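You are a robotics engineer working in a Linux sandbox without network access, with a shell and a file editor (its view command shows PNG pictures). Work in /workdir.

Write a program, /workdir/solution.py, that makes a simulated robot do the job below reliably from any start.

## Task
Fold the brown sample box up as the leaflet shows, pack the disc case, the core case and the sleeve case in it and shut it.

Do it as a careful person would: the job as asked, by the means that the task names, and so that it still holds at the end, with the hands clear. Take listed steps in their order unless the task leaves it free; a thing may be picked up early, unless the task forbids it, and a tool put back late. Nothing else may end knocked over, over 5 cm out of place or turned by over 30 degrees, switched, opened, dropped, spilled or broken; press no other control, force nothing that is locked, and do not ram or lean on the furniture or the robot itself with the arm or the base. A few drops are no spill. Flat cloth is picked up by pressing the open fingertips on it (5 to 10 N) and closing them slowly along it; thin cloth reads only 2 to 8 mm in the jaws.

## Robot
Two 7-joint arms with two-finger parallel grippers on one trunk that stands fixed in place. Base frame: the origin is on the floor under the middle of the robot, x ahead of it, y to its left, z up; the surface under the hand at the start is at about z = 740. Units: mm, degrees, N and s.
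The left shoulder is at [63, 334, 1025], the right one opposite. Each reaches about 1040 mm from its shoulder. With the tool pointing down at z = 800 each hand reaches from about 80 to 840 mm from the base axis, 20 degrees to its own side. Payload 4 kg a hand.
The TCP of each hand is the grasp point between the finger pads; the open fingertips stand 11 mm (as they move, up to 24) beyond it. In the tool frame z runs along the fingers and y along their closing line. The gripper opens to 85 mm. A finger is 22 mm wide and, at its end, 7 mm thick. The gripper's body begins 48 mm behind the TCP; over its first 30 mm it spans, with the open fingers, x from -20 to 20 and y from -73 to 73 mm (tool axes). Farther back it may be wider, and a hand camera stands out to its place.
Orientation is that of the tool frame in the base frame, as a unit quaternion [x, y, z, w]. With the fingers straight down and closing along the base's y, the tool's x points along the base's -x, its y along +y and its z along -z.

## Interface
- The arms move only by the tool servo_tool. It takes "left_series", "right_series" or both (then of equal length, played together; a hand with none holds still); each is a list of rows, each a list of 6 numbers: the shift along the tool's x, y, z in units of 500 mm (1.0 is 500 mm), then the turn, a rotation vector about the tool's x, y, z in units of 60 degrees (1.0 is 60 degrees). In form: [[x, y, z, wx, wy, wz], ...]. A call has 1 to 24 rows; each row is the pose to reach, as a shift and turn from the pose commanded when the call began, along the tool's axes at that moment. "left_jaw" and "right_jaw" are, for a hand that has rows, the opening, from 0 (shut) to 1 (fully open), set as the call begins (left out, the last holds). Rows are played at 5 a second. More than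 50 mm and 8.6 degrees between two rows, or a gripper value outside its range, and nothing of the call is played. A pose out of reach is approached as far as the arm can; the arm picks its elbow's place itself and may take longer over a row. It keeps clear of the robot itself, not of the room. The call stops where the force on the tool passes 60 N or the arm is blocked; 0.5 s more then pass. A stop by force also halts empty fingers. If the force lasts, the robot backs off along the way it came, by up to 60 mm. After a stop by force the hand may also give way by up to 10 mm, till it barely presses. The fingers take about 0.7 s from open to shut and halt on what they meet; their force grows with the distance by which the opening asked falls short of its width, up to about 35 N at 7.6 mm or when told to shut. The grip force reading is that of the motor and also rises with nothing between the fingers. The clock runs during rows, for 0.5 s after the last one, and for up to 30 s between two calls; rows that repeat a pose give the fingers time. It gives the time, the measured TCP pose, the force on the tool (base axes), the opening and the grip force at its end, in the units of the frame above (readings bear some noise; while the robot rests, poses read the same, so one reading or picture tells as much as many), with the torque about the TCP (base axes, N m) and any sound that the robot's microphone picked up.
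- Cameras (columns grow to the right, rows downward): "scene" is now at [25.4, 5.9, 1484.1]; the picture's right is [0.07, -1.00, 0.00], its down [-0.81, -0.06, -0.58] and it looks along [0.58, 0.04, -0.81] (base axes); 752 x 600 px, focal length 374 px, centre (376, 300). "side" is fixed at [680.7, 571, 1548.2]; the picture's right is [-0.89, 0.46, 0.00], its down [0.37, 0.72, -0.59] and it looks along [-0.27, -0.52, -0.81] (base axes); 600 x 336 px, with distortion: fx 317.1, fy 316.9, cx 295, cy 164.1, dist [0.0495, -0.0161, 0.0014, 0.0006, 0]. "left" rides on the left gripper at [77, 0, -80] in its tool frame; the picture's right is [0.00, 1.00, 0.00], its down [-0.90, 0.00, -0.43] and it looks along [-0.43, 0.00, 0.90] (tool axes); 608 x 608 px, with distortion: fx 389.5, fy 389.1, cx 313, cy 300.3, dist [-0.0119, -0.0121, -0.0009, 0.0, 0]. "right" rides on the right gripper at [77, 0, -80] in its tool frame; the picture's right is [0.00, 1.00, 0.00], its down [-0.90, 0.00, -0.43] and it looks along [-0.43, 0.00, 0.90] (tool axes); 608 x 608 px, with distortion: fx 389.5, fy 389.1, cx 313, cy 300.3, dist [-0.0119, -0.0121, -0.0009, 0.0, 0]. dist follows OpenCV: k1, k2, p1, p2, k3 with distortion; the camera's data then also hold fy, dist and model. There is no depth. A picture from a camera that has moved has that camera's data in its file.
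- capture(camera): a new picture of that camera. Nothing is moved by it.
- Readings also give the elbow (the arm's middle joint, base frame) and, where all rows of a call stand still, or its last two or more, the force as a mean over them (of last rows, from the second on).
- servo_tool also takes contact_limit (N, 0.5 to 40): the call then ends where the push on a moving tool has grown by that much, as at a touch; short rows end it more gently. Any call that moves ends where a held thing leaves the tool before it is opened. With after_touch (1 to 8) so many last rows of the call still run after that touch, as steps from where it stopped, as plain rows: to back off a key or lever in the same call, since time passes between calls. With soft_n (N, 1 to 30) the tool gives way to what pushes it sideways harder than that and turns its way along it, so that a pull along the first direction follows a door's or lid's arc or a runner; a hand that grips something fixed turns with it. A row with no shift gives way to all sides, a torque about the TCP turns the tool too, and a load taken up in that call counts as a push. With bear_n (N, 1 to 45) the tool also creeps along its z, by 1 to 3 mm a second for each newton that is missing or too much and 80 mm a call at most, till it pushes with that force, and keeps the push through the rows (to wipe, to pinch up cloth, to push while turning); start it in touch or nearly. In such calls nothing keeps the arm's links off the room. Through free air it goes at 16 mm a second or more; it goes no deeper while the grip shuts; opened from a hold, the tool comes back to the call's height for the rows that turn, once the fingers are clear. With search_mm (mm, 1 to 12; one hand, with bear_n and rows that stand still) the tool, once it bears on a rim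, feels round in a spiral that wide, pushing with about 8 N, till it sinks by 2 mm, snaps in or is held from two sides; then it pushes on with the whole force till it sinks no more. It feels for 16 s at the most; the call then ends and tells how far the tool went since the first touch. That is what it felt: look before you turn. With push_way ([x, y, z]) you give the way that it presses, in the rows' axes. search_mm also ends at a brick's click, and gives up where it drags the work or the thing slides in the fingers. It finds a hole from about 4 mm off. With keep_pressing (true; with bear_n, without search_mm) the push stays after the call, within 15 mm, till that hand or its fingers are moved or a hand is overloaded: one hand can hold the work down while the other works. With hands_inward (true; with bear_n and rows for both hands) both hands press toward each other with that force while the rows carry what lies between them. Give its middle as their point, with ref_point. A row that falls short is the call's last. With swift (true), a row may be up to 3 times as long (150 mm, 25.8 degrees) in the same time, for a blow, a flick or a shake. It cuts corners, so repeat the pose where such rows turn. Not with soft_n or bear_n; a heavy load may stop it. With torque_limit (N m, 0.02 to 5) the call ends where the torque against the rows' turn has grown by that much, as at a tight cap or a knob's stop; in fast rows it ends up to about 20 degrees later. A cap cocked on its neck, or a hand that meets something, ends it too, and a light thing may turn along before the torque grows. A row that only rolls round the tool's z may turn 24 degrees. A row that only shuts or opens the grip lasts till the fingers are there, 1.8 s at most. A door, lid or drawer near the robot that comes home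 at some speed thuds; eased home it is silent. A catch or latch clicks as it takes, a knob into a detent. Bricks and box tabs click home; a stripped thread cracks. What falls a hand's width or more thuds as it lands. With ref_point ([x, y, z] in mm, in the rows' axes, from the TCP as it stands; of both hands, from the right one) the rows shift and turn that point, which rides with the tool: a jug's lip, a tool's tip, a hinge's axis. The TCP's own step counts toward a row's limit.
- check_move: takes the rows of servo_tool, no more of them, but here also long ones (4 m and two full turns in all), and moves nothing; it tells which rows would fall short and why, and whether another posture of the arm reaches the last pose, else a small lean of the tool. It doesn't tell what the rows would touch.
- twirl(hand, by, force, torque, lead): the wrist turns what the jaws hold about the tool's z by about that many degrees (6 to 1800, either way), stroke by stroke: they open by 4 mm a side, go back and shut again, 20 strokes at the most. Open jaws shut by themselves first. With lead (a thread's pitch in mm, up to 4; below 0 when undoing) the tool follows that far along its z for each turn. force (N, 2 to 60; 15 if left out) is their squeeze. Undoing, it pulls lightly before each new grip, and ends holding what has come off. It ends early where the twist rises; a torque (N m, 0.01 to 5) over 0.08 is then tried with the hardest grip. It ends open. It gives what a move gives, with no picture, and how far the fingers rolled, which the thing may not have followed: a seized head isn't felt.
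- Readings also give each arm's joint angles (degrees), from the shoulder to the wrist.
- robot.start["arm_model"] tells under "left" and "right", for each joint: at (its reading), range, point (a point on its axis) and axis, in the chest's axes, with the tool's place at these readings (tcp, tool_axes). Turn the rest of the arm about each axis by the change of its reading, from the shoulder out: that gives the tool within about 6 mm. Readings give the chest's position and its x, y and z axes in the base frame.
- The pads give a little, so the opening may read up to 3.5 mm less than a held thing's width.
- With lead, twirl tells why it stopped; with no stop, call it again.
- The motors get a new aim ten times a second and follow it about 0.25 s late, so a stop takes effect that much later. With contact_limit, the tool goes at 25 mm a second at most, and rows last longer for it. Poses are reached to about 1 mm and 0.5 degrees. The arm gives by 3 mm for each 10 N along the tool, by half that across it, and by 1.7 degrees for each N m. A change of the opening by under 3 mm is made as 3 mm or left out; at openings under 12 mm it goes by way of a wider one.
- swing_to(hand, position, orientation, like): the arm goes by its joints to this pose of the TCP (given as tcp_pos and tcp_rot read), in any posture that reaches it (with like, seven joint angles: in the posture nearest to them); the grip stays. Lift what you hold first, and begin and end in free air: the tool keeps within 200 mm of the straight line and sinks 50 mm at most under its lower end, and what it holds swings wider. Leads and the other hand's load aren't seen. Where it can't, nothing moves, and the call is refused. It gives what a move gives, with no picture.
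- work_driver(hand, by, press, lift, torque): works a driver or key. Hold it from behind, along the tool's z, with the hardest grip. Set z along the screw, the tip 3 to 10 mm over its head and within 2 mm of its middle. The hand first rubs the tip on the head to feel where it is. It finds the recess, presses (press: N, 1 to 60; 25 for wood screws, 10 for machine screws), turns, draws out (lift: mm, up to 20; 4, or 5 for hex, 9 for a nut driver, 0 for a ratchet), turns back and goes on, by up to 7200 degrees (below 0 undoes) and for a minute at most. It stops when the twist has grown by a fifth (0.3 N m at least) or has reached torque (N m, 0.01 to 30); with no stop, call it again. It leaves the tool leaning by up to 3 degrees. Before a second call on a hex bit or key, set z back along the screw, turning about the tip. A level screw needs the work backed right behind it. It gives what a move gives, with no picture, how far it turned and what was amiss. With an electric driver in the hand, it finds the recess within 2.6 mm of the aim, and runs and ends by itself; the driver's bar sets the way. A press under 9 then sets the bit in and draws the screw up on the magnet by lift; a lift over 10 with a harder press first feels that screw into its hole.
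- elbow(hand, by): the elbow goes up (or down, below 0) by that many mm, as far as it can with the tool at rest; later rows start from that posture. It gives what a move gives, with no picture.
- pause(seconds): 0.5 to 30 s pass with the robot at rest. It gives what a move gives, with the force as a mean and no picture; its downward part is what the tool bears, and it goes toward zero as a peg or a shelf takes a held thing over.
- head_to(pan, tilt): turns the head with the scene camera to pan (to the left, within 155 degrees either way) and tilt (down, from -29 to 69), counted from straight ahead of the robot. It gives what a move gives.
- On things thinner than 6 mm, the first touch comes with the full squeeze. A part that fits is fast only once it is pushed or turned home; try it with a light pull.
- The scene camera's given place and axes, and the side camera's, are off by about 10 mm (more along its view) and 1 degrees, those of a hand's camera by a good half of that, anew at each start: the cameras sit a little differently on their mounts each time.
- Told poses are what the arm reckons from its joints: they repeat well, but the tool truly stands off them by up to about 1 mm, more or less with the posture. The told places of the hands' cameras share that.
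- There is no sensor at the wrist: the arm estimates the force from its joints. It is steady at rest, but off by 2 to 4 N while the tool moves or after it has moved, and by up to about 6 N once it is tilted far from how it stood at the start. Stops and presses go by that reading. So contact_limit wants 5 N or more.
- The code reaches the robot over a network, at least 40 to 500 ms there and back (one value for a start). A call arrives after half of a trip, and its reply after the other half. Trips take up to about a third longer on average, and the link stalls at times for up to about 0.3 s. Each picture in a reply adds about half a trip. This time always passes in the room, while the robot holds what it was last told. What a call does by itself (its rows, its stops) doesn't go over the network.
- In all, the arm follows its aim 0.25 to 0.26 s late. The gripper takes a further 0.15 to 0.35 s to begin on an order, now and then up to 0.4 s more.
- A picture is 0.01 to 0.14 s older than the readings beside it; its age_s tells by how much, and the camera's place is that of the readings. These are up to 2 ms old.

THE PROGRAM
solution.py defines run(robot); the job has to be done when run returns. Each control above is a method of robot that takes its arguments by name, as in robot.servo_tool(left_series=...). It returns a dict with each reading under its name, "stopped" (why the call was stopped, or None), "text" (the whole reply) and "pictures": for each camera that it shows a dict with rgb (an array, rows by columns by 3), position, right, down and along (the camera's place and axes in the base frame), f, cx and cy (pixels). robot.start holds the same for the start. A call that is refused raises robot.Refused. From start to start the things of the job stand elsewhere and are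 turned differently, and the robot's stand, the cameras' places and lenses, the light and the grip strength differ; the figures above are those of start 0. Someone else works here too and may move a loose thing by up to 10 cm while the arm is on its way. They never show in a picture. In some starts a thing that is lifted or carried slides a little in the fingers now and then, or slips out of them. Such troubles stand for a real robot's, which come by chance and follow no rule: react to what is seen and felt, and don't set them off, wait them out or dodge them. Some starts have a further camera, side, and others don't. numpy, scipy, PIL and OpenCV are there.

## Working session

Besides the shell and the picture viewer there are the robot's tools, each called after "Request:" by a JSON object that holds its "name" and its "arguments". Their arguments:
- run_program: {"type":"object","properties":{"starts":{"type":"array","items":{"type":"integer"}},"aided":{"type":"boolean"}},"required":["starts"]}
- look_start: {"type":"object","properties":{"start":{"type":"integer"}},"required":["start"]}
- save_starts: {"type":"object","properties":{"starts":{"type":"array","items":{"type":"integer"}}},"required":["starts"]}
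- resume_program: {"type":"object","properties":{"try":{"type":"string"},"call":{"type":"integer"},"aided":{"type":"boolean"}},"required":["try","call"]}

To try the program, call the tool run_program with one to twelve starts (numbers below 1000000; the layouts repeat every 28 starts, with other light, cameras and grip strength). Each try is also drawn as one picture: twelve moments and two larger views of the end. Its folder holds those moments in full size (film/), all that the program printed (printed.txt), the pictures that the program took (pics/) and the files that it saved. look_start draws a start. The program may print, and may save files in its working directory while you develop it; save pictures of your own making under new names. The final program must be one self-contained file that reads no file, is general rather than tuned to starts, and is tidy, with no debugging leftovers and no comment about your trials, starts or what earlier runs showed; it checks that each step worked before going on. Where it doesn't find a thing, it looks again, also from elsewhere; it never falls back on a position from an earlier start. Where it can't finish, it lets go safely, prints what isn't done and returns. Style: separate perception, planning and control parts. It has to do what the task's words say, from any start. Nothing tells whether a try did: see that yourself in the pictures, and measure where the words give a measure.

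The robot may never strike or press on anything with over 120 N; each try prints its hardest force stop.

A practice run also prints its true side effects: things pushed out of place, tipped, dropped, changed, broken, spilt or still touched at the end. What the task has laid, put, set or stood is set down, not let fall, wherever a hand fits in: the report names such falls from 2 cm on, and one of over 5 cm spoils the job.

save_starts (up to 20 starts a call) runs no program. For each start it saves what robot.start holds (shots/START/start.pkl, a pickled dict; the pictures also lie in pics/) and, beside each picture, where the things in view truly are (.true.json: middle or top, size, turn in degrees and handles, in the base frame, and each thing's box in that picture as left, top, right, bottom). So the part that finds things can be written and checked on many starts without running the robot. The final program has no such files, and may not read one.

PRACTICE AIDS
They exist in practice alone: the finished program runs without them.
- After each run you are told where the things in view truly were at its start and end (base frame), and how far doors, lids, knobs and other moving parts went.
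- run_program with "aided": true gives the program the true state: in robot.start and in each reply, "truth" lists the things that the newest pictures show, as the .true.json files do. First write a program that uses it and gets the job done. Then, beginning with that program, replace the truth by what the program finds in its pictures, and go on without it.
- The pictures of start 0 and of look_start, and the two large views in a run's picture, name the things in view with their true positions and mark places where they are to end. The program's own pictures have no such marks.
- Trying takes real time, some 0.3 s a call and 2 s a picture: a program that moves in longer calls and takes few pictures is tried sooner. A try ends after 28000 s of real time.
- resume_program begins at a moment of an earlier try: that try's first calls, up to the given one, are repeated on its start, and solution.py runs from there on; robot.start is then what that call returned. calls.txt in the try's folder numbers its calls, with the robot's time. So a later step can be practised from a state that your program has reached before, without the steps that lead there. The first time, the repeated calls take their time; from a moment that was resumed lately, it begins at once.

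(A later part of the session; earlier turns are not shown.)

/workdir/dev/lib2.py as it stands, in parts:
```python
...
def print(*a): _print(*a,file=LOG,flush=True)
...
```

View /workdir/runs/065_start3014/film.png

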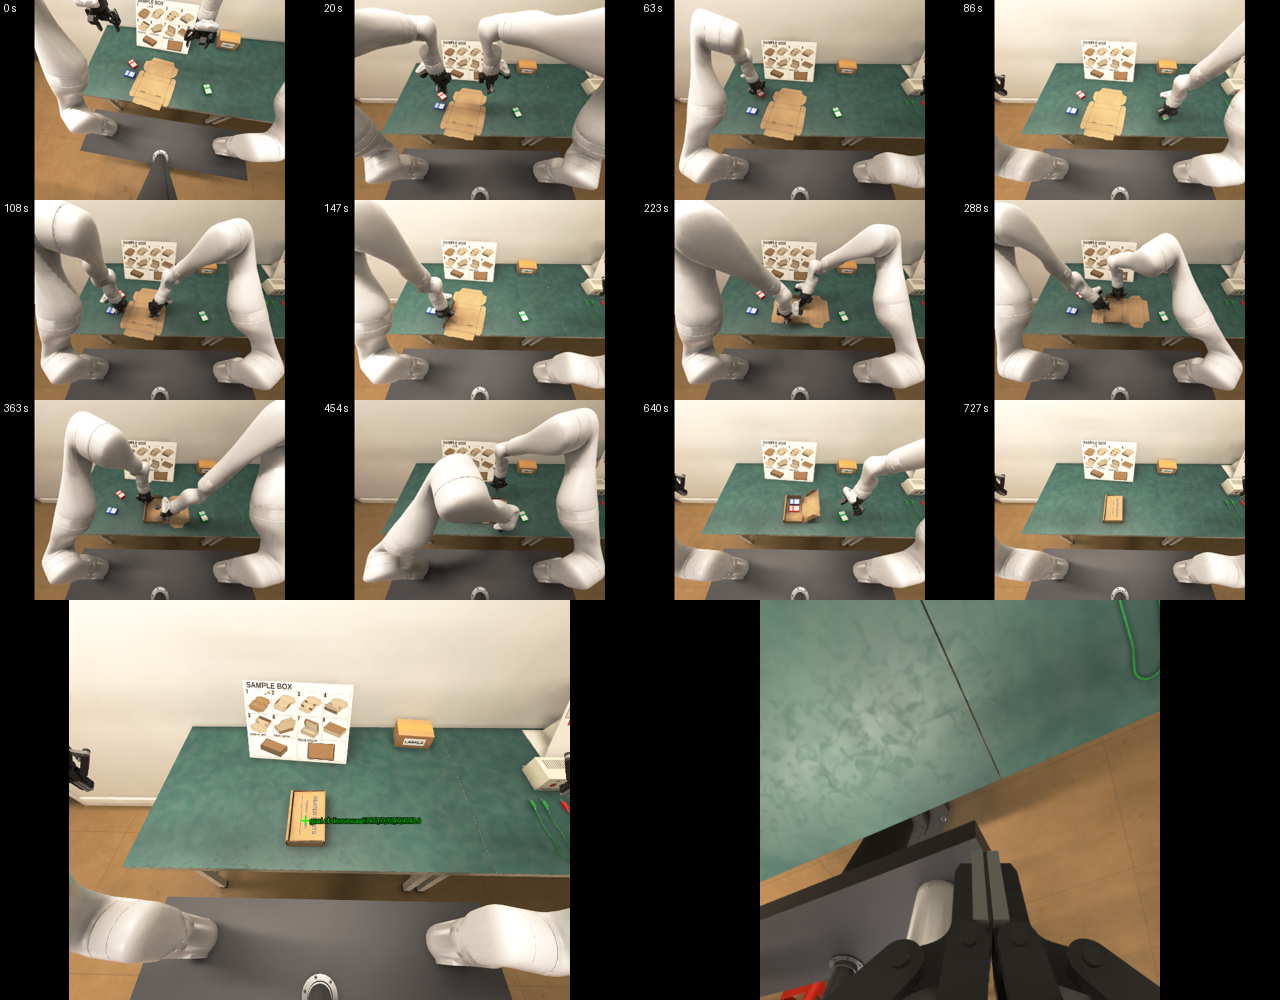

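```bash
cd /workdir && for s in 2996 3014; do ls runs/065_start$s/pics | grep png | tail -14 | tr '\n' ' '; echo; tail -45 runs/065_start$s/calls.txt | tr '\n' ';'; echo; done; grep -n "^def \|^class \|    def " solution.py | sed -n 1,220p
```

```text
273_left.png 278_left.png 285_left.png 286_right.png 288_left.png 293_left.png 300_left.png 301_right.png 303_right.png 308_right.png 315_left.png 316_right.png 335_left.png 336_right.png 
248 560.8 s servo_tool;249 562.8 s servo_tool;250 566.9 s servo_tool;251 567.0 s capture;252 568.0 s servo_tool;253 571.6 s servo_tool;254 573.7 s servo_tool;255 575.1 s servo_tool;256 578.5 s servo_tool;257 578.7 s capture;258 578.9 s capture;259 583.3 s servo_tool;260 583.4 s capture;261 584.8 s servo_tool;262 587.2 s servo_tool;263 589.5 s servo_tool;264 595.0 s servo_tool;265 595.1 s capture;266 596.1 s servo_tool;267 599.7 s servo_tool;268 601.5 s servo_tool;269 603.0 s servo_tool;270 607.2 s servo_tool;271 607.4 s capture;272 607.6 s capture;273 613.5 s servo_tool;274 615.3 s servo_tool;275 619.4 s servo_tool;276 621.0 s servo_tool;277 624.4 s servo_tool;278 627.3 s servo_tool;279 628.5 s servo_tool;280 630.8 s servo_tool;281 632.6 s servo_tool;282 635.8 s servo_tool;283 637.8 s servo_tool;284 638.9 s servo_tool;285 654.5 s pause;286 656.6 s servo_tool;287 660.2 s servo_tool;288 661.7 s elbow;289 663.0 s elbow;290 663.1 s capture;291 663.4 s capture;292 667.4 s servo_tool;
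287_right.png 289_left.png 300_left.png 301_right.png 303_left.png 308_left.png 315_left.png 316_right.png 319_right.png 325_right.png 331_left.png 332_right.png 351_left.png 352_right.png 
262 616.5 s servo_tool;263 619.9 s servo_tool;264 620.2 s capture;265 621.3 s servo_tool;266 624.6 s servo_tool;267 626.8 s servo_tool;268 628.3 s servo_tool;269 631.9 s servo_tool;270 633.6 s elbow;271 633.9 s capture;272 634.3 s capture;273 639.6 s servo_tool;274 639.9 s capture;275 641.4 s servo_tool;276 644.0 s servo_tool;277 646.2 s servo_tool;278 651.8 s servo_tool;279 652.9 s servo_tool;280 653.2 s capture;281 654.4 s servo_tool;282 658.0 s servo_tool;283 660.0 s servo_tool;284 661.5 s servo_tool;285 665.1 s servo_tool;286 665.4 s capture;287 665.8 s capture;288 671.2 s servo_tool;289 673.1 s servo_tool;290 677.3 s servo_tool;291 679.3 s servo_tool;292 682.9 s servo_tool;293 685.8 s servo_tool;294 687.0 s servo_tool;295 690.1 s servo_tool;296 692.0 s servo_tool;297 694.8 s servo_tool;298 697.0 s servo_tool;299 698.2 s servo_tool;300 713.9 s pause;301 716.1 s servo_tool;302 719.7 s servo_tool;303 722.3 s elbow;304 722.6 s capture;305 723.1 s capture;306 726.9 s servo_tool;
31:def sind(a):
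35:def cosd(a):
39:def wrap(a):
43:def toward(azimuth):
47:def azimuth_of(v):
51:def turn(vector):
56:def turn_vector(R):
60:def pose(position=(0, 0, 0), R=np.eye(3)):
66:def shifted(M, shift):
70:def raised(M, height):
74:def apply(M, points):
78:def blend(A, B, t):
83:def flat_pose(x, y, z, yaw):
87:def yaw_of(M):
91:def span(first, last, step):
96:def symmetric(half):
101:def corners(low, high):
109:def box_panels():
147:class Box:
150:    def __init__(self, frame, angles=()):
154:    def at(self, frame):
157:    def folded(self, angles):
160:    def frames(self):
171:    def crease(self, name):
176:    def solids(self):
180:    def top(self):
183:    def middle(self):
187:class Case:
190:    def __init__(self, frame):
193:    def solids(self):
196:    def middle(self):
199:    def tilt(self):
202:    def laid_at(self, point):
216:def other(hand):
220:def own_side(hand):
224:def attitude(camera, lean=0, way=0):
229:def heading_and_tilt(R):
235:def tip_length(opening):
240:def tip_at(point, R, opening=0, across=(0, 0)):
245:def backed(M, distance):
250:def hand_shape(opening):
265:class Arm:
268:    def __init__(self, model, chest):
274:    def jacobian(self, angles):
283:    def aim_for(self, M, force, angles):
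291:    def joints(self, M):
300:    def roll(self, M):
304:    def bearing(self, M):
316:def nudge(error):
321:def grown(mask, radius):
326:def opened(mask):
331:def hues(rgb):
338:def unclipped(rgb):
344:class View:
347:    def __init__(self, picture, mount=np.eye(4)):
359:    def _sort(self, rgb):
376:    def _card_rim(self):
389:    def project(self, points):
393:    def onto_level(self, pixels, z):
398:    def hulls(self, solids):
401:    def outside(self, solids, pixels):
412:    def silhouette(self, solids):
415:    def from_above(self, mask, grid, z):
421:def filled(shape, polygons):
428:class Grid:
431:    def __init__(self, low, high, cell):
435:    def points(self, z):
439:    def cells(self, points):
442:    def read(self, values, points):
446:    def distance_to(self, mask):
453:def rims_near(views, solids, reach, count=400):
459:def robust_fit(misfit, start, prior, scales):
463:        def residuals(v):
472:def search_box(views, box):
490:def refine_box(views, box, creases, scales):
495:    def box_of(v):
498:    def misfit(v):
506:def scan_creases(views, box, creases, step):
508:    def wrong_pixels(trial):
518:def agreement(views, box):
530:def measure_box(views, box, creases):
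532:    def fitted(trial):
544:def calibrate(views_by_camera, box):
551:    def settle(v):
558:    def misfit(v):
569:def case_outlines(view, name, level, near=None):
595:def case_misfit(view, case, outline):
600:def find_case(view, name, level):
602:    def case_of(v):
614:def find_tipped_case(views, name, guess):
621:    def fitted(R):
622:        def case_of(v):
626:        def misfit(v):
636:def held_case(view, name, held, tool):
640:    def slid(v):
643:    def misfit(v):
653:class Table:
656:    def __init__(self, view, level, loose_things):
669:    def inside(self, points):
673:    def without_floor(self, view):
679:    def room(self, points):
699:def penalty(value, good, bad):
705:def finger(crease, out, up, camera):
710:def under_side(angle, radius):
716:def crease_force(crease, panel, angle, radius):
722:def folding_finger(crease, width, angle, camera):
730:def resting_on(point, R):
735:def ear_finger(box, ear, angle, camera, lean, height=10):
743:def inner_wall_pinch(box, angle):
750:def straddle(box, y, z, lean=0, opening=STRADDLE):
755:def rolling_over(box):
757:    def on_wall(angle, lean, radius=35):
765:def base_hold(box):
770:def wall_press(box):
775:def front_hold(box):
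780:def wing_pinch(box, wing, camera, lean, angle):
787:def lid_point(box, back, lid, radius):
792:def lid_fingers(box, point, lean, behind=0, spread=LID_SPREAD):
797:def lid_push(box, back, lid, spread=LID_SPREAD):
807:def lid_clamp(box, lid):
814:def flap_finger(box, lid, flap, radius=23):
821:def route(arm, start, goal, height, last_joint):
833:def kept_apart(routes):
845:def clear_height(box):
850:def height_over(points, start, end, level):
856:def surface_points(thing):
862:def watch_poses(box):
869:def calibration_poses(box):
877:class Planner:
880:    def __init__(self, arms, table):
884:    def choose(self, poses):
888:    def shun_last(self):
892:    def strain(self, hand, poses):
903:    def crowding(self, poses, opening):
909:    def cost(self, stroke):
915:    def _forearm(self, hand, M):
919:    def beside(self, stroke, poses):
924:        def cost(M):
931:    def with_hold(self, box, options):
948:    def panel_fold(self, box, holds):
958:    def ear_fold(self, box, ear):
967:    def back_fold(self, box):
976:    def work_place(self):
978:        def cost(place):
994:    def slides(box, goal):
1002:    def slide(self, box, goal):
1014:    def work_zone(self, box, goal):
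1016:        def footprint(frame):
1024:    def grip(self, case, neighbours, near, axes=(0, 1), leans=(0, 12, -12, 24, -24, 45, -45)):
1039:    def parking(self, case, grip, zone, others):
1046:        def cost(spot):
1066:class Mishap(Exception):
1070:class Hands:
1073:    def __init__(self, robot):
1080:    def pose(self, hand):
1083:    def force(self, hand):
1086:    def opening(self, hand):
1089:    def angles(self, hand):
1092:    def loaded(self, hand, M, force):
1096:    def pause(self, seconds):
1099:    def go(self, hand, path, jaw=None, **options):
1102:    def grip(self, hand, opening):
1106:    def move(self, paths, jaws=(), step=45, rest=0, guard=None, carrying=False):
1132:    def raise_elbows(self, slack=0):
1140:    def withdraw(self, goals, height):
1157:    def travel(self, goals, height, jaws=(), **options):
1166:    def _bent_back(self, hand):
1171:    def _swing(self, hand, M):
1176:    def _rows(self, paths, step, rest):
1192:    def _bends(paths, corner):
1196:    def _play(self, rows, jaws, guard):
1216:    def _call(self, control, **arguments):
1224:class Eyes:
1227:    def __init__(self, robot):
1230:    def view(self, camera):
1241:class Folder:
1244:    def __init__(self, hands, planner):
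1247:    def approach(self, box, hand, start, hold, opening=0):
1252:    def press(self, hand, M, force):
1259:    def leave(self, hand, hold):
1262:    def fold_panel(self, box, holds, recipe):
1276:    def _lift_edge(self, hand, crease, panel, angle, push, camera):
1280:        def felt():
1284:        def lifting(a, share=1.0):
1304:    def _sweep(self, hand, crease, panel, first, recipe, camera):
1308:        def pushing(angle):
1319:    def slide(self, box, goal):
1332:    def fold_ear(self, box, ear):
1337:        def turning(angles, height=10):
1348:    def close_front(self, box):
1368:    def _raise_front(self, box, angle):
1377:    def _seat_tabs(self, box):
1392:    def break_back(self, box):
1397:        def pinch(a):
1410:    def _stand_lid_up(self, box, spread):
1419:    def raise_back(self, box):
1428:    def close_lid(self, box):
1446:    def _gently(self, paths):
1467:class Unfinished(Exception):
1471:class Job:
1474:    def __init__(self, robot):
1480:    def steps(self):
1490:    def until(self, done, action, creases=(), tries=4):
1506:    def let_go(self):
1520:    def survey(self):
1551:    def look(self, creases=()):
1566:    def over_base(self, case):
1570:    def sight(self, views, name):
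1577:    def note_cases(self, views, tolerance=1.5):
1584:    def account_for_cases(self):
1589:    def search_case(self, name):
1607:    def angle(self, crease):
1610:    def expect(self, angles):
1613:    def fold(self, holds, recipe, least, rest):
1617:        def action():
1625:    def raise_sides(self):
1627:        def in_place():
1631:        def slide():
1641:    def fold_ears(self):
1645:            def open_ears():
```

```bash
cd /workdir && sed -n 1670,1834p solution.py
```

```text
            self.fold({name: spot}, WING_RECIPE, 88, 96)
        self.fold({"flap": (0, 125)}, FLAP_RECIPE, 35, 51)

    def raise_back(self):
        def action():
            if self.angle("back wall") < 12:
                self.folder.break_back(self.box)
                self.expect({"back wall": 20})
            else:
                self.folder.raise_back(self.box)
                self.expect({"back wall": 42})

        self.until(lambda: self.angle("back wall") > 30, action, ["back wall", "lid"], 5)

    def shut(self):
        def action():
            self.folder.close_lid(self.box)
            self.expect({"back wall": 88, "lid": 91, "flap": 89})

        for name in CASES:
            self.pack(name)
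        self.until(lambda: self.angle("back wall") > 80 and self.angle("lid") > 84, action,
                   ["back wall", "lid", "flap"])

    # ----- Handling the cases -----

    def neighbours(self, name):
        """Points on what the fingers must keep clear of when they grip this case."""
        things = [self.box] + [case for n, case in self.cases.items() if n != name]
        points = np.vstack([surface_points(thing) for thing in things])
        return points[points[:, 2] > self.table.level + 8]

    def any_grip(self, name, near=None):
        return self.planner.grip(self.cases[name], self.neighbours(name), near)

    def packing_grip(self, name, near=None):
        """An upright grip on the case's ends, which leaves room for its neighbours in the box, or None."""
        grip = self.planner.grip(self.cases[name], self.neighbours(name), near, axes=(1,), leans=(0,))
        return grip if grip.cost < 1.2 + 0.3 * (near is not None) else None

    def clear_work_zone(self):
        """Moves the cases that lie in the way to free places."""
        def in_the_way(name):
            zone = self.planner.work_zone(self.box, self.goal)
            return TABLE_GRID.read(zone, self.cases[name].solids()[0]).min() < 4

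        for name in CASES:
            self.until(lambda: not in_the_way(name), lambda: self.park(name, self.find_grip(name, self.any_grip)))

    def park(self, name, grip):
        zone = self.planner.work_zone(self.box, self.goal)
        place = self.planner.parking(self.cases[name], grip, zone, [c for n, c in self.cases.items() if n != name])
        if place is None:
            raise Unfinished(f"there is no room for the {name} case")
        self.carry(name, grip, place)

    def is_packed(self, name):
        x, y, _ = apply(inv(self.box.frame), self.cases[name].middle()) - [*PACKED_AT[name], 0]
        askew = wrap(2 * yaw_of(inv(self.box.frame) @ self.cases[name].frame)) / 2
        return name in self.laid and abs(x) < 8 and abs(y) < 8 and abs(askew) < 12

    def pack(self, name):
        """Lays a case in its place in the box; one that is hard to get at is first moved to a free place."""
        def action():
            grip = self.find_grip(name, lambda *which: self.packing_grip(*which) or self.any_grip(*which))
            if not self.packing_grip(name, grip.hand):
                return self.park(name, grip)
            places = [self.box.frame @ flat_pose(*PACKED_AT[name], CARD, yaw) for yaw in (0, 180)]
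            held = inv(self.cases[name].frame) @ grip.pose
            self.carry(name, grip, min(places, key=lambda place: self.planner.strain(grip.hand, [place @ held])))

        self.until(lambda: self.is_packed(name), action, ["back wall", "lid"], 7)

    def find_grip(self, name, best_grip):
        """Brings a hand over the case, looks at it from there, and returns the grip for where it truly lies."""
        for _ in range(5):
            grip, expected = best_grip(name), self.cases[name]
            hand, idle = grip.hand, other(grip.hand)
            self.planner.choose({hand: grip.pose})
            over = pose(grip.pose[:3, 3] + 115 * Z, grip.pose[:3, :3])
            self.hands.travel({hand: over, idle: ASIDE[idle]}, clear_height(self.box), {hand: grip.width + 16})
            view = self.eyes.view(hand)
            case, misfit = self.sight([view], name)
            if misfit > 0.9:
                tipped, rest = find_tipped_case([view, *self.side_views(hand)], name, case or expected)
                if misfit > 2.5 or rest < misfit and tipped.middle()[2] > case.middle()[2] + 6:
                    case, misfit = tipped, rest
            if misfit > 4:
                self.search_case(name)
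                continue
            self.cases[name] = case
            fresh = best_grip(name, hand)
            if norm(case.middle() - expected.middle()) < 30 and fresh.hand == hand:
                return fresh
        raise Mishap(f"the {name} case could not be made out")

    def side_views(self, hand):
        """Views of what lies under the hand from either side of it."""
        here, views = self.hands.aim[hand], []
        for shift in (-60, 60):
            self.hands.go(hand, raised(here @ pose([-25, shift, 0]), 45), 0, rest=3)
            views.append(self.eyes.view(hand))
        self.hands.go(hand, raised(here, 45))
        return views

    def carry(self, name, grip, place):
        """Picks the case up and sets it down at the place, or back where it was if something is in the way there."""
        hands, hand, case = self.hands, grip.hand, self.cases[name]
        self.missing.add(name)
        self.laid.discard(name)
        hands.travel({hand: backed(grip.pose, 45)}, grip.pose[2, 3] + 100, {hand: grip.width + 16})
        if not hands.go(hand, grip.pose, guard=8):
            raise Mishap(f"the fingers came down on the {name} case")
        hands.grip(hand, grip.width - 7)
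        if abs(hands.opening(hand) + 1.5 - grip.width) > 3.5:
            raise Mishap(f"the {name} case is not between the fingers")
        held = inv(hands.pose(hand)) @ case.frame
        try:
            if self.set_down(name, grip, held, place):
                return
            self.set_down(name, grip, held, case.frame, anyhow=True)
        except Mishap:
            if hands.opening(hand) > grip.width - 5:
                hands.go(hand, raised(hands.aim[hand], grip.pose[2, 3] - hands.aim[hand][2, 3]), guard=7)
            raise
        raise Mishap(f"something is in the way of the {name} case")

    def set_down(self, name, grip, held, place, anyhow=False):
        """Takes the held case over the place and lowers it till it touches; says whether it was let go there."""
        hands, hand, around = self.hands, grip.hand, self.neighbours(name)
        case, goal = Case(hands.pose(hand) @ held), place @ inv(held)
        lift = height_over(around, case.middle(), place[:3, 3], self.table.level) + 35 * sind(case.tilt()) - place[2, 3]
        hover = height_over(around, place[:3, 3], place[:3, 3], self.table.level) - place[2, 3]
        hands.travel({hand: raised(goal, hover)}, goal[2, 3] + lift, step=30, carrying=True)
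        if hands.opening(hand) < grip.width - 5:
            raise Mishap(f"the {name} case slipped out")
        goal = place @ inv(held_case(self.eyes.view(hand), name, held, hands.pose(hand)))
        hands.go(hand, raised(goal, hover), carrying=True)
        hands.go(hand, raised(goal, -3), guard=7, carrying=True)
        if hands.pose(hand)[2, 3] > goal[2, 3] + 11 and not anyhow:
            return False
        hands.grip(hand, grip.width + 5)
        hands.go(hand, raised(hands.aim[hand], max(hover, 30)), step=15)
        self.cases[name] = Case(place)
        self.missing.discard(name)
        self.laid.add(name)
        return True


def run(robot):
    job = Job(robot)
    steps = job.steps()
    for done, (_, step) in enumerate(steps):
        try:
            step()
        except (Unfinished, Mishap) as trouble:
            job.let_go()
            print(f"Stopped, because {trouble}. Not done: " + "; ".join(what for what, _ in steps[done:]) + ".")
            break
    else:
        print("The box is folded, packed and shut.")
    try:
        job.hands.travel(ASIDE, ASIDE["left"][2, 3] - 100)
    except Mishap as trouble:
        print(f"The hands could not be moved aside: {trouble}")
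```

```bash
cd /workdir && mkdir -p /tmp/chk && python3 - <<'E'
import glob,os
from PIL import Image, ImageDraw
runs=sorted(glob.glob('runs/065_start*'))
W=400
pre=Image.new('RGB',(W*4,W*3)); end=Image.new('RGB',(W*4,W*3)); end2=Image.new('RGB',(W*4,W*3))
for i,r in enumerate(runs):
    p=sorted(glob.glob(r+'/pics/*.png'))
    names=[os.path.basename(x) for x in p]
    print(r[-4:],names[-6:])
    for sheet,f in ((pre,p[-3]),(end,p[-2]),(end2,p[-1])):
        im=Image.open(f).convert('RGB').resize((W,W)); d=ImageDraw.Draw(im); d.rectangle((0,0,150,14),fill='black'); d.text((2,1),r[-4:]+' '+os.path.basename(f),fill='white')
        sheet.paste(im,(i%4*W,i//4*W))
pre.save('/tmp/chk/pre.png'); end.save('/tmp/chk/end.png'); end2.save('/tmp/chk/end2.png')
E
```

```text
2996 ['303_right.png', '308_right.png', '315_left.png', '316_right.png', '335_left.png', '336_right.png']
2997 ['259_right.png', '265_right.png', '272_left.png', '273_right.png', '291_left.png', '292_right.png']
2999 ['292_right.png', '297_right.png', '304_left.png', '305_right.png', '323_left.png', '324_right.png']
3002 ['292_left.png', '297_left.png', '304_left.png', '305_right.png', '324_left.png', '325_right.png']
3004 ['312_right.png', '317_right.png', '324_left.png', '325_right.png', '344_left.png', '345_right.png']
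3007 ['293_right.png', '298_right.png', '305_left.png', '306_right.png', '324_left.png', '325_right.png']
3010 ['294_left.png', '299_left.png', '306_left.png', '307_right.png', '325_left.png', '326_right.png']
3012 ['326_right.png', '332_right.png', '338_left.png', '339_right.png', '358_left.png', '359_right.png']
3014 ['319_right.png', '325_right.png', '331_left.png', '332_right.png', '351_left.png', '352_right.png']
3016 ['306_left.png', '311_left.png', '318_left.png', '319_right.png', '339_left.png', '340_right.png']
3018 ['276_right.png', '282_right.png', '289_left.png', '290_right.png', '308_left.png', '309_right.png']
3021 ['298_right.png', '305_right.png', '311_left.png', '312_right.png', '332_left.png', '333_right.png']
```

View /tmp/chk/pre.png

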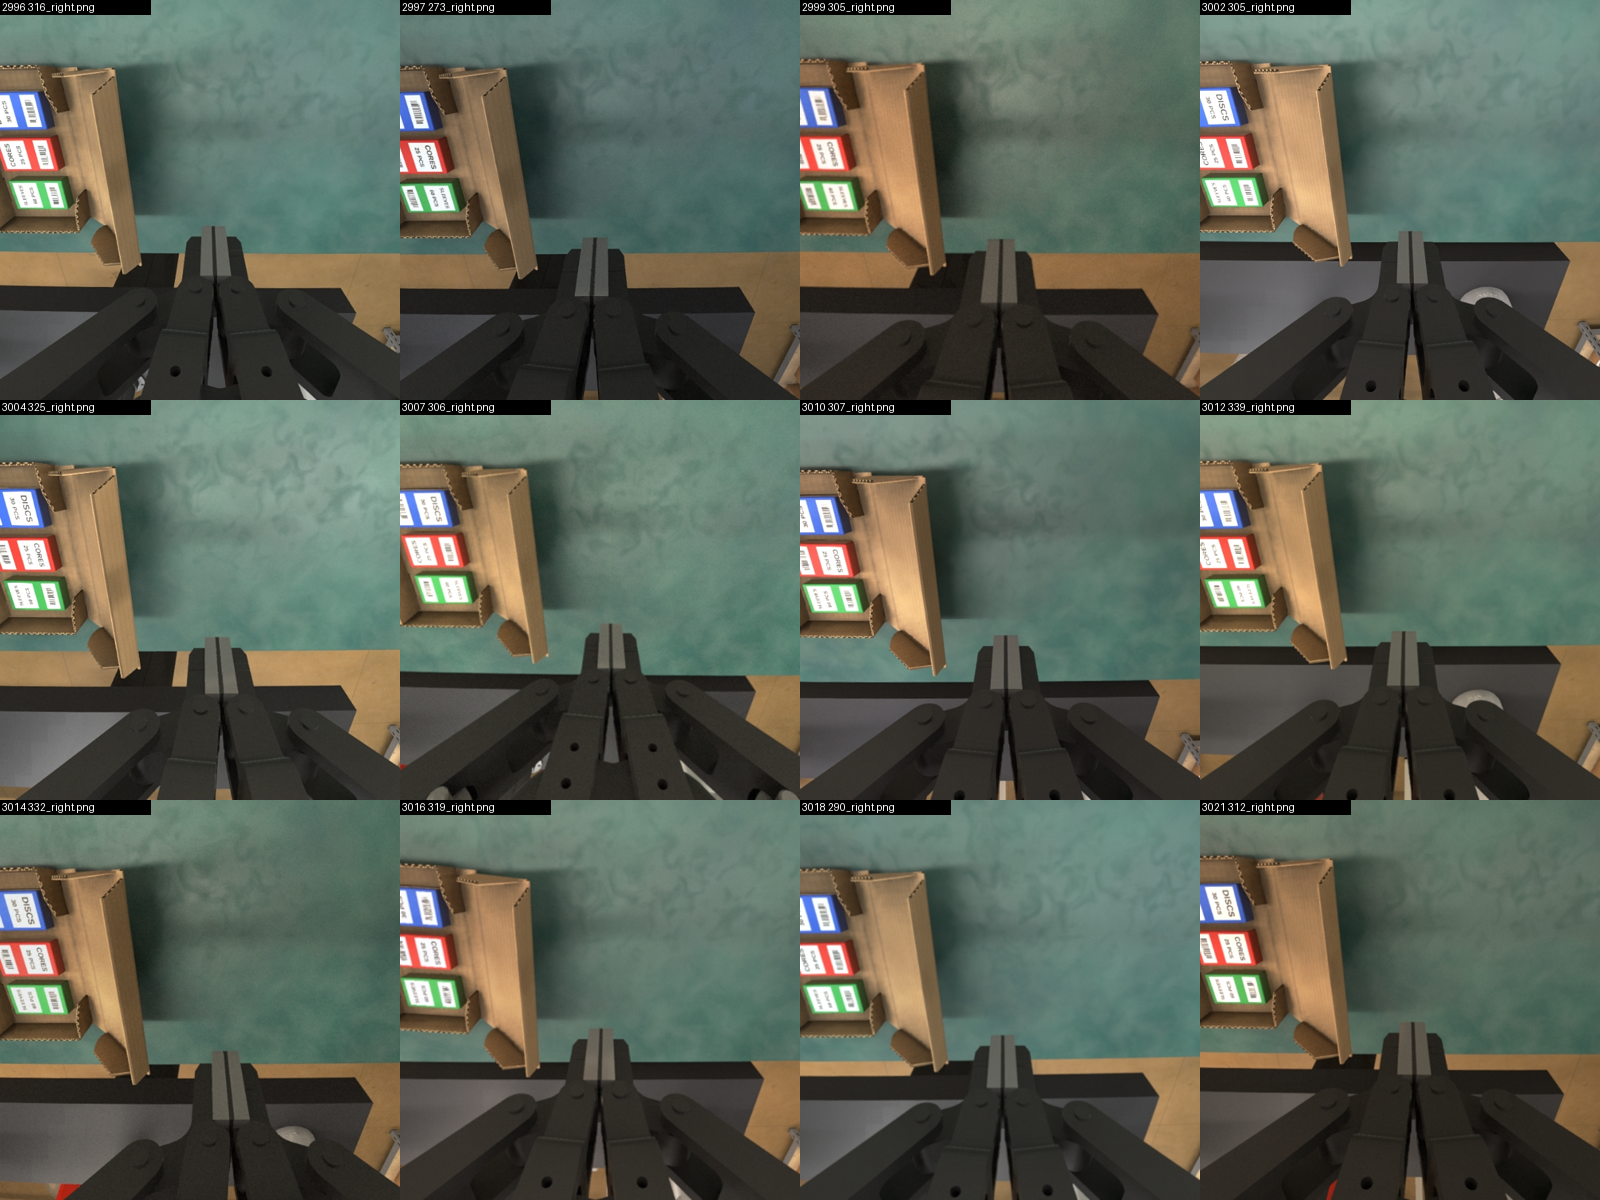

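View /tmp/chk/end.png

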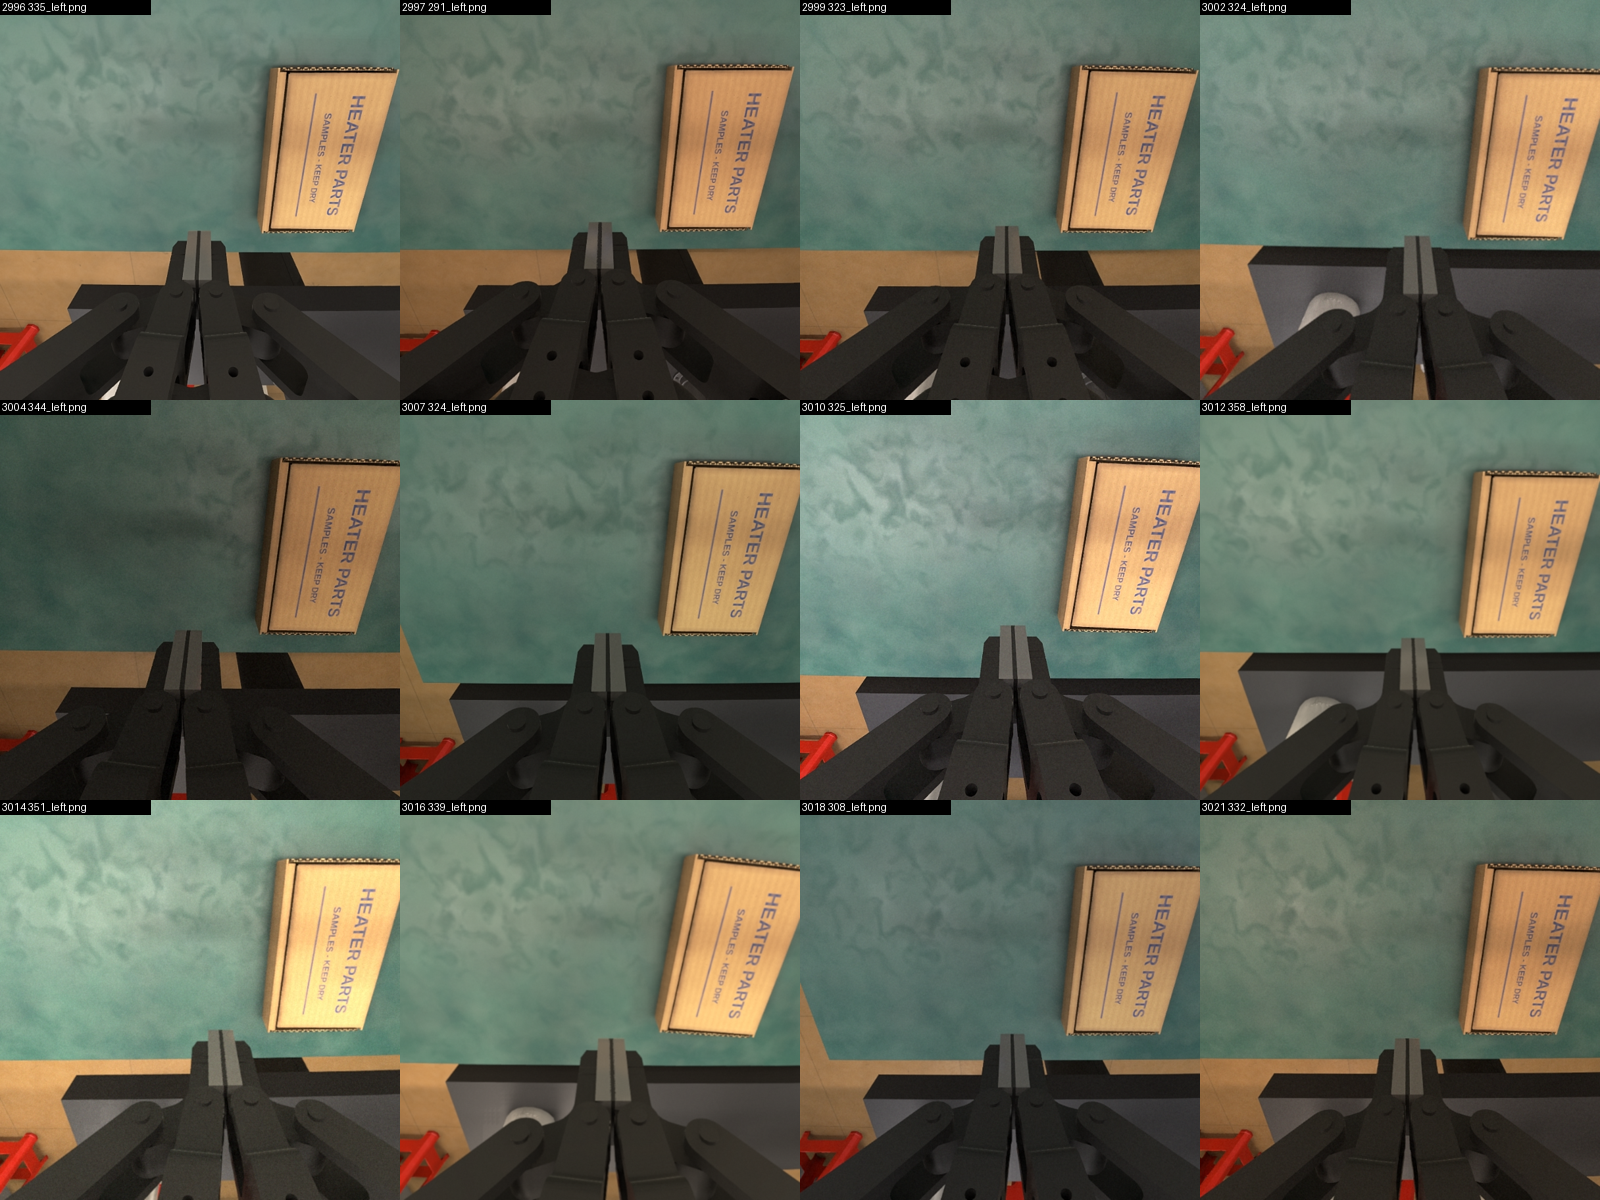

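```bash
cd /workdir && sed -n 1486,1606p solution.py && python3 - <<'E'
import glob,os,re
for r in sorted(glob.glob('runs/065_start*')):
    calls=[l.split()[3] for l in open(r+'/calls.txt') if len(l.split())>3]
    s=''.join({'servo_tool':'.','capture':'C','elbow':'','pause':'p','head_to':'h','swing_to':'S','check_move':''}.get(c,'?') for c in calls)
    s=re.sub(r'\.+',lambda m:str(len(m.group())),s).replace('CC','=')
    print(r[-4:],s)
E
```

```text
                ("raising the back wall", self.raise_back),
                *((f"packing the {name} case", functools.partial(self.pack, name)) for name in CASES),
                ("shutting the lid", self.shut)]

    def until(self, done, action, creases=(), tries=4):
        """Repeats the action, measuring these creases after it, until done says so."""
        trouble = "it did not hold"
        for _ in range(tries):
            if done():
                return
            try:
                action()
            except Mishap as mishap:
                trouble = str(mishap)
                self.planner.shun_last()
                self.let_go()
            self.look(creases)
        if not done():
            raise Unfinished(trouble)

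    def let_go(self):
        """Opens fingers that may be round something and takes both hands up, the one that holds the box last."""
        hands = self.hands
        for hand in sorted(HANDS, key=lambda h: hands.force(h)[2] * (hands.opening(h) < 1)):
            try:
                here = hands.pose(hand)
                hands.go(hand, here, hands.opening(hand) + 14 if hands.opening(hand) > 1 else None, step=10, rest=3)
                here = backed(here, 45)
                hands.go(hand, [here, raised(here, max(TABLE_LEVEL + 100 - here[2, 3], 0))], step=12)
            except Mishap:
                continue

    # ----- Looking -----

    def survey(self):
        """Finds the blank, calibrates the cameras on it, and maps the table and the cases."""
        for pan, tilt in ((0, 56), (12, 62), (-12, 50)):
            self.hands.withdraw(ASIDE, ASIDE["left"][2, 3])
            self.robot.head_to(pan=pan, tilt=tilt)
            self.eyes.mounts = {}
            scene = self.eyes.view("scene")
            rough = refine_box([scene], search_box([scene], Box(flat_pose(450, 0, TABLE_LEVEL, 0))), [], (4, 1.5))
            views = {hand: [] for hand in HANDS}
            for poses in calibration_poses(rough):
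                self.hands.travel(poses, 0)
                for hand in HANDS:
                    views[hand].append(self.eyes.view(hand))
            self.views = [views[hand][-1] for hand in HANDS]
            self.eyes.mounts, self.box = calibrate(views, search_box(self.views, rough))
            correction = self.box.frame @ inv(rough.frame)
            unmoved = norm(self.box.middle() - rough.middle()) < 60 and abs(yaw_of(correction)) < 5
            if unmoved and min(agreement(views[hand], self.box) for hand in HANDS) > 0.7:
                break
        else:
            raise Unfinished("the blank was not found")
        scene.pose = correction @ scene.told
        self.eyes.mounts["scene"] = inv(scene.told) @ scene.pose
        self.table = Table(scene, self.box.frame[2, 3], [self.box])
        self.note_cases([scene], 4)
        self.table = Table(scene, self.table.level, [self.box, *self.cases.values()])
        self.planner = Planner(self.hands.arms, self.table)
        self.folder = Folder(self.hands, self.planner)
        self.goal = self.planner.work_place()
        self.account_for_cases()

    def look(self, creases=()):
        """Measures the box's pose and these creases with both hand cameras, and notes the cases in view."""
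        guess = self.box
        for _ in range(3):
            self.hands.withdraw(watch_poses(guess), clear_height(guess))
            self.views = [self.table.without_floor(self.eyes.view(hand)) for hand in HANDS]
            box = measure_box(self.views, guess, creases)
            if box is None:
                guess = search_box(self.views + [self.table.without_floor(self.eyes.view("scene"))], guess)
                creases = [name for name in PANELS if name in creases or guess.angles[name]]
            else:
                self.box = box
                return self.account_for_cases()
        raise Unfinished("the box was lost from sight")

    def over_base(self, case):
        x, y, _ = apply(inv(self.box.frame), case.middle())
        return abs(x) < 100 and abs(y) < 60

    def sight(self, views, name):
        """The case as the best of the views shows it, and its misfit."""
        fits = [find_case(view, name, self.table.level) for view in views]
        fits = [find_case(view, name, self.table.level + CARD) if case and self.over_base(case) else (case, misfit)
                for view, (case, misfit) in zip(views, fits)]
        return min(fits, key=lambda fit: fit[1])

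    def note_cases(self, views, tolerance=1.5):
        for name in CASES:
            case, misfit = self.sight(views, name)
            if misfit < tolerance:
                self.cases[name] = case
                self.missing.discard(name)

    def account_for_cases(self):
        self.note_cases(self.views)
        for name in sorted(self.missing):
            self.search_case(name)

    def search_case(self, name):
        """Looks for a case with the head camera, then with the hand cameras along the table."""
        fits = []
        for x, y in ((None, None), (430, 170), (360, 400), (580, 380)):
            poses = ASIDE if x is None else {
                hand: pose([x, y * own_side(hand), self.table.level + 300], attitude(0)) for hand in HANDS}
            self.hands.withdraw(poses, clear_height(self.box))
            fits.append(self.sight([self.eyes.view(camera) for camera in (["scene"] if x is None else HANDS)], name))
            case, misfit = min(fits, key=lambda fit: fit[1])
            if misfit < 6 or misfit < 14 and self.over_base(case):
                break
        if misfit > 14:
            raise Unfinished(f"the {name} case was not found")
        self.cases[name] = case
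        self.missing.discard(name)

    # ----- Folding -----

2996 2hC1=1=1=1C4C5=1C4C5=1C4C5=8p3=7=9p4=13=13=8p3=21=9p4=9p4=11=10=4p4=1C4C5=1C4C5=1C4C5=12p2=1
2997 2hC1=1=1=8p3=7=9p4=13=13=8p3=22=9p4=9p4=11=10=3p4=1C4C5=1C4C5=1C5C5=12p2=1
2999 2hC1=1=1=1C4C5=1C4C5=8p3=7=9p4=13=13=8p3=21=9p4=9p4=11=10=3p4=1C4C5=1C4C5=1C4C5=12p2=1
3002 2hC1=1=1=1C4C5=1C4C5=8p4=8=9p4=15=14=8p3=21=9p4=9p4=11=10=3p4=1C4C5=1C4C5=1C4C5=12p2=1
3004 2hC1=1=1=1C8=1C4C5=1C4C5=8p3=7=9p4=13=13=8p3=21=9p4=9p4=11=10=3p4=1C4C5=1C4C5=1C4C5=1C4C5=12p2=1
3007 2hC1=1=1=1C4C5=1C4C5=8p3=7=9p4=13=13=8p3=21=9p4=9p4=11=10=3p4=1C4C5=1C4C5=1C4C5=12p2=1
3010 2hC1=1=1=1C4C5=1C4C5=8p3=7=9p4=13=13=8p3=21=9p4=9p4=11=10=3p4=1C4C5=1C4C5=1C4C5=12p2=1
3012 2hC1=1=1=1C4C5=1C4C5=8p3=7=9p4=13=14=8p3=21=9p11=9p4=11=10=3p4=1C4C5=1C8=1C1C4C5=1C5C5=12p2=1
3014 2hC1=1=1=1C4C5=1C4C5=1C4C5=8p3=7=9p4=13=13=8p3=21=9p4=9p4=11=10=3p4=1C4C5=1C9=1C4C5=1C5C5=12p2=1
3016 2hC1=1=1=1C4C5=1C4C5=1C4C5=8p3=7=9p4=14S1=14=8p3=22=9p4=9p4=11=10=3p4=1C4C5=1C4C5=1C4C5=12p2=1
3018 2hC1=1=1=1C4C5=8p3=7=9p4=13=13=8p3=24=9p4=9p4=11=10=3p4=1C4C5=1C4C5=1C5C5=12p2=1
3021 2hC1=1=1=1C4C5=8p3=8=9p4=1C4C5=13=13=8p3=21=9p4=9p4=11=10=3p4=1C8=1C4C5=1C4C5=1C5C5=12p2=1
```

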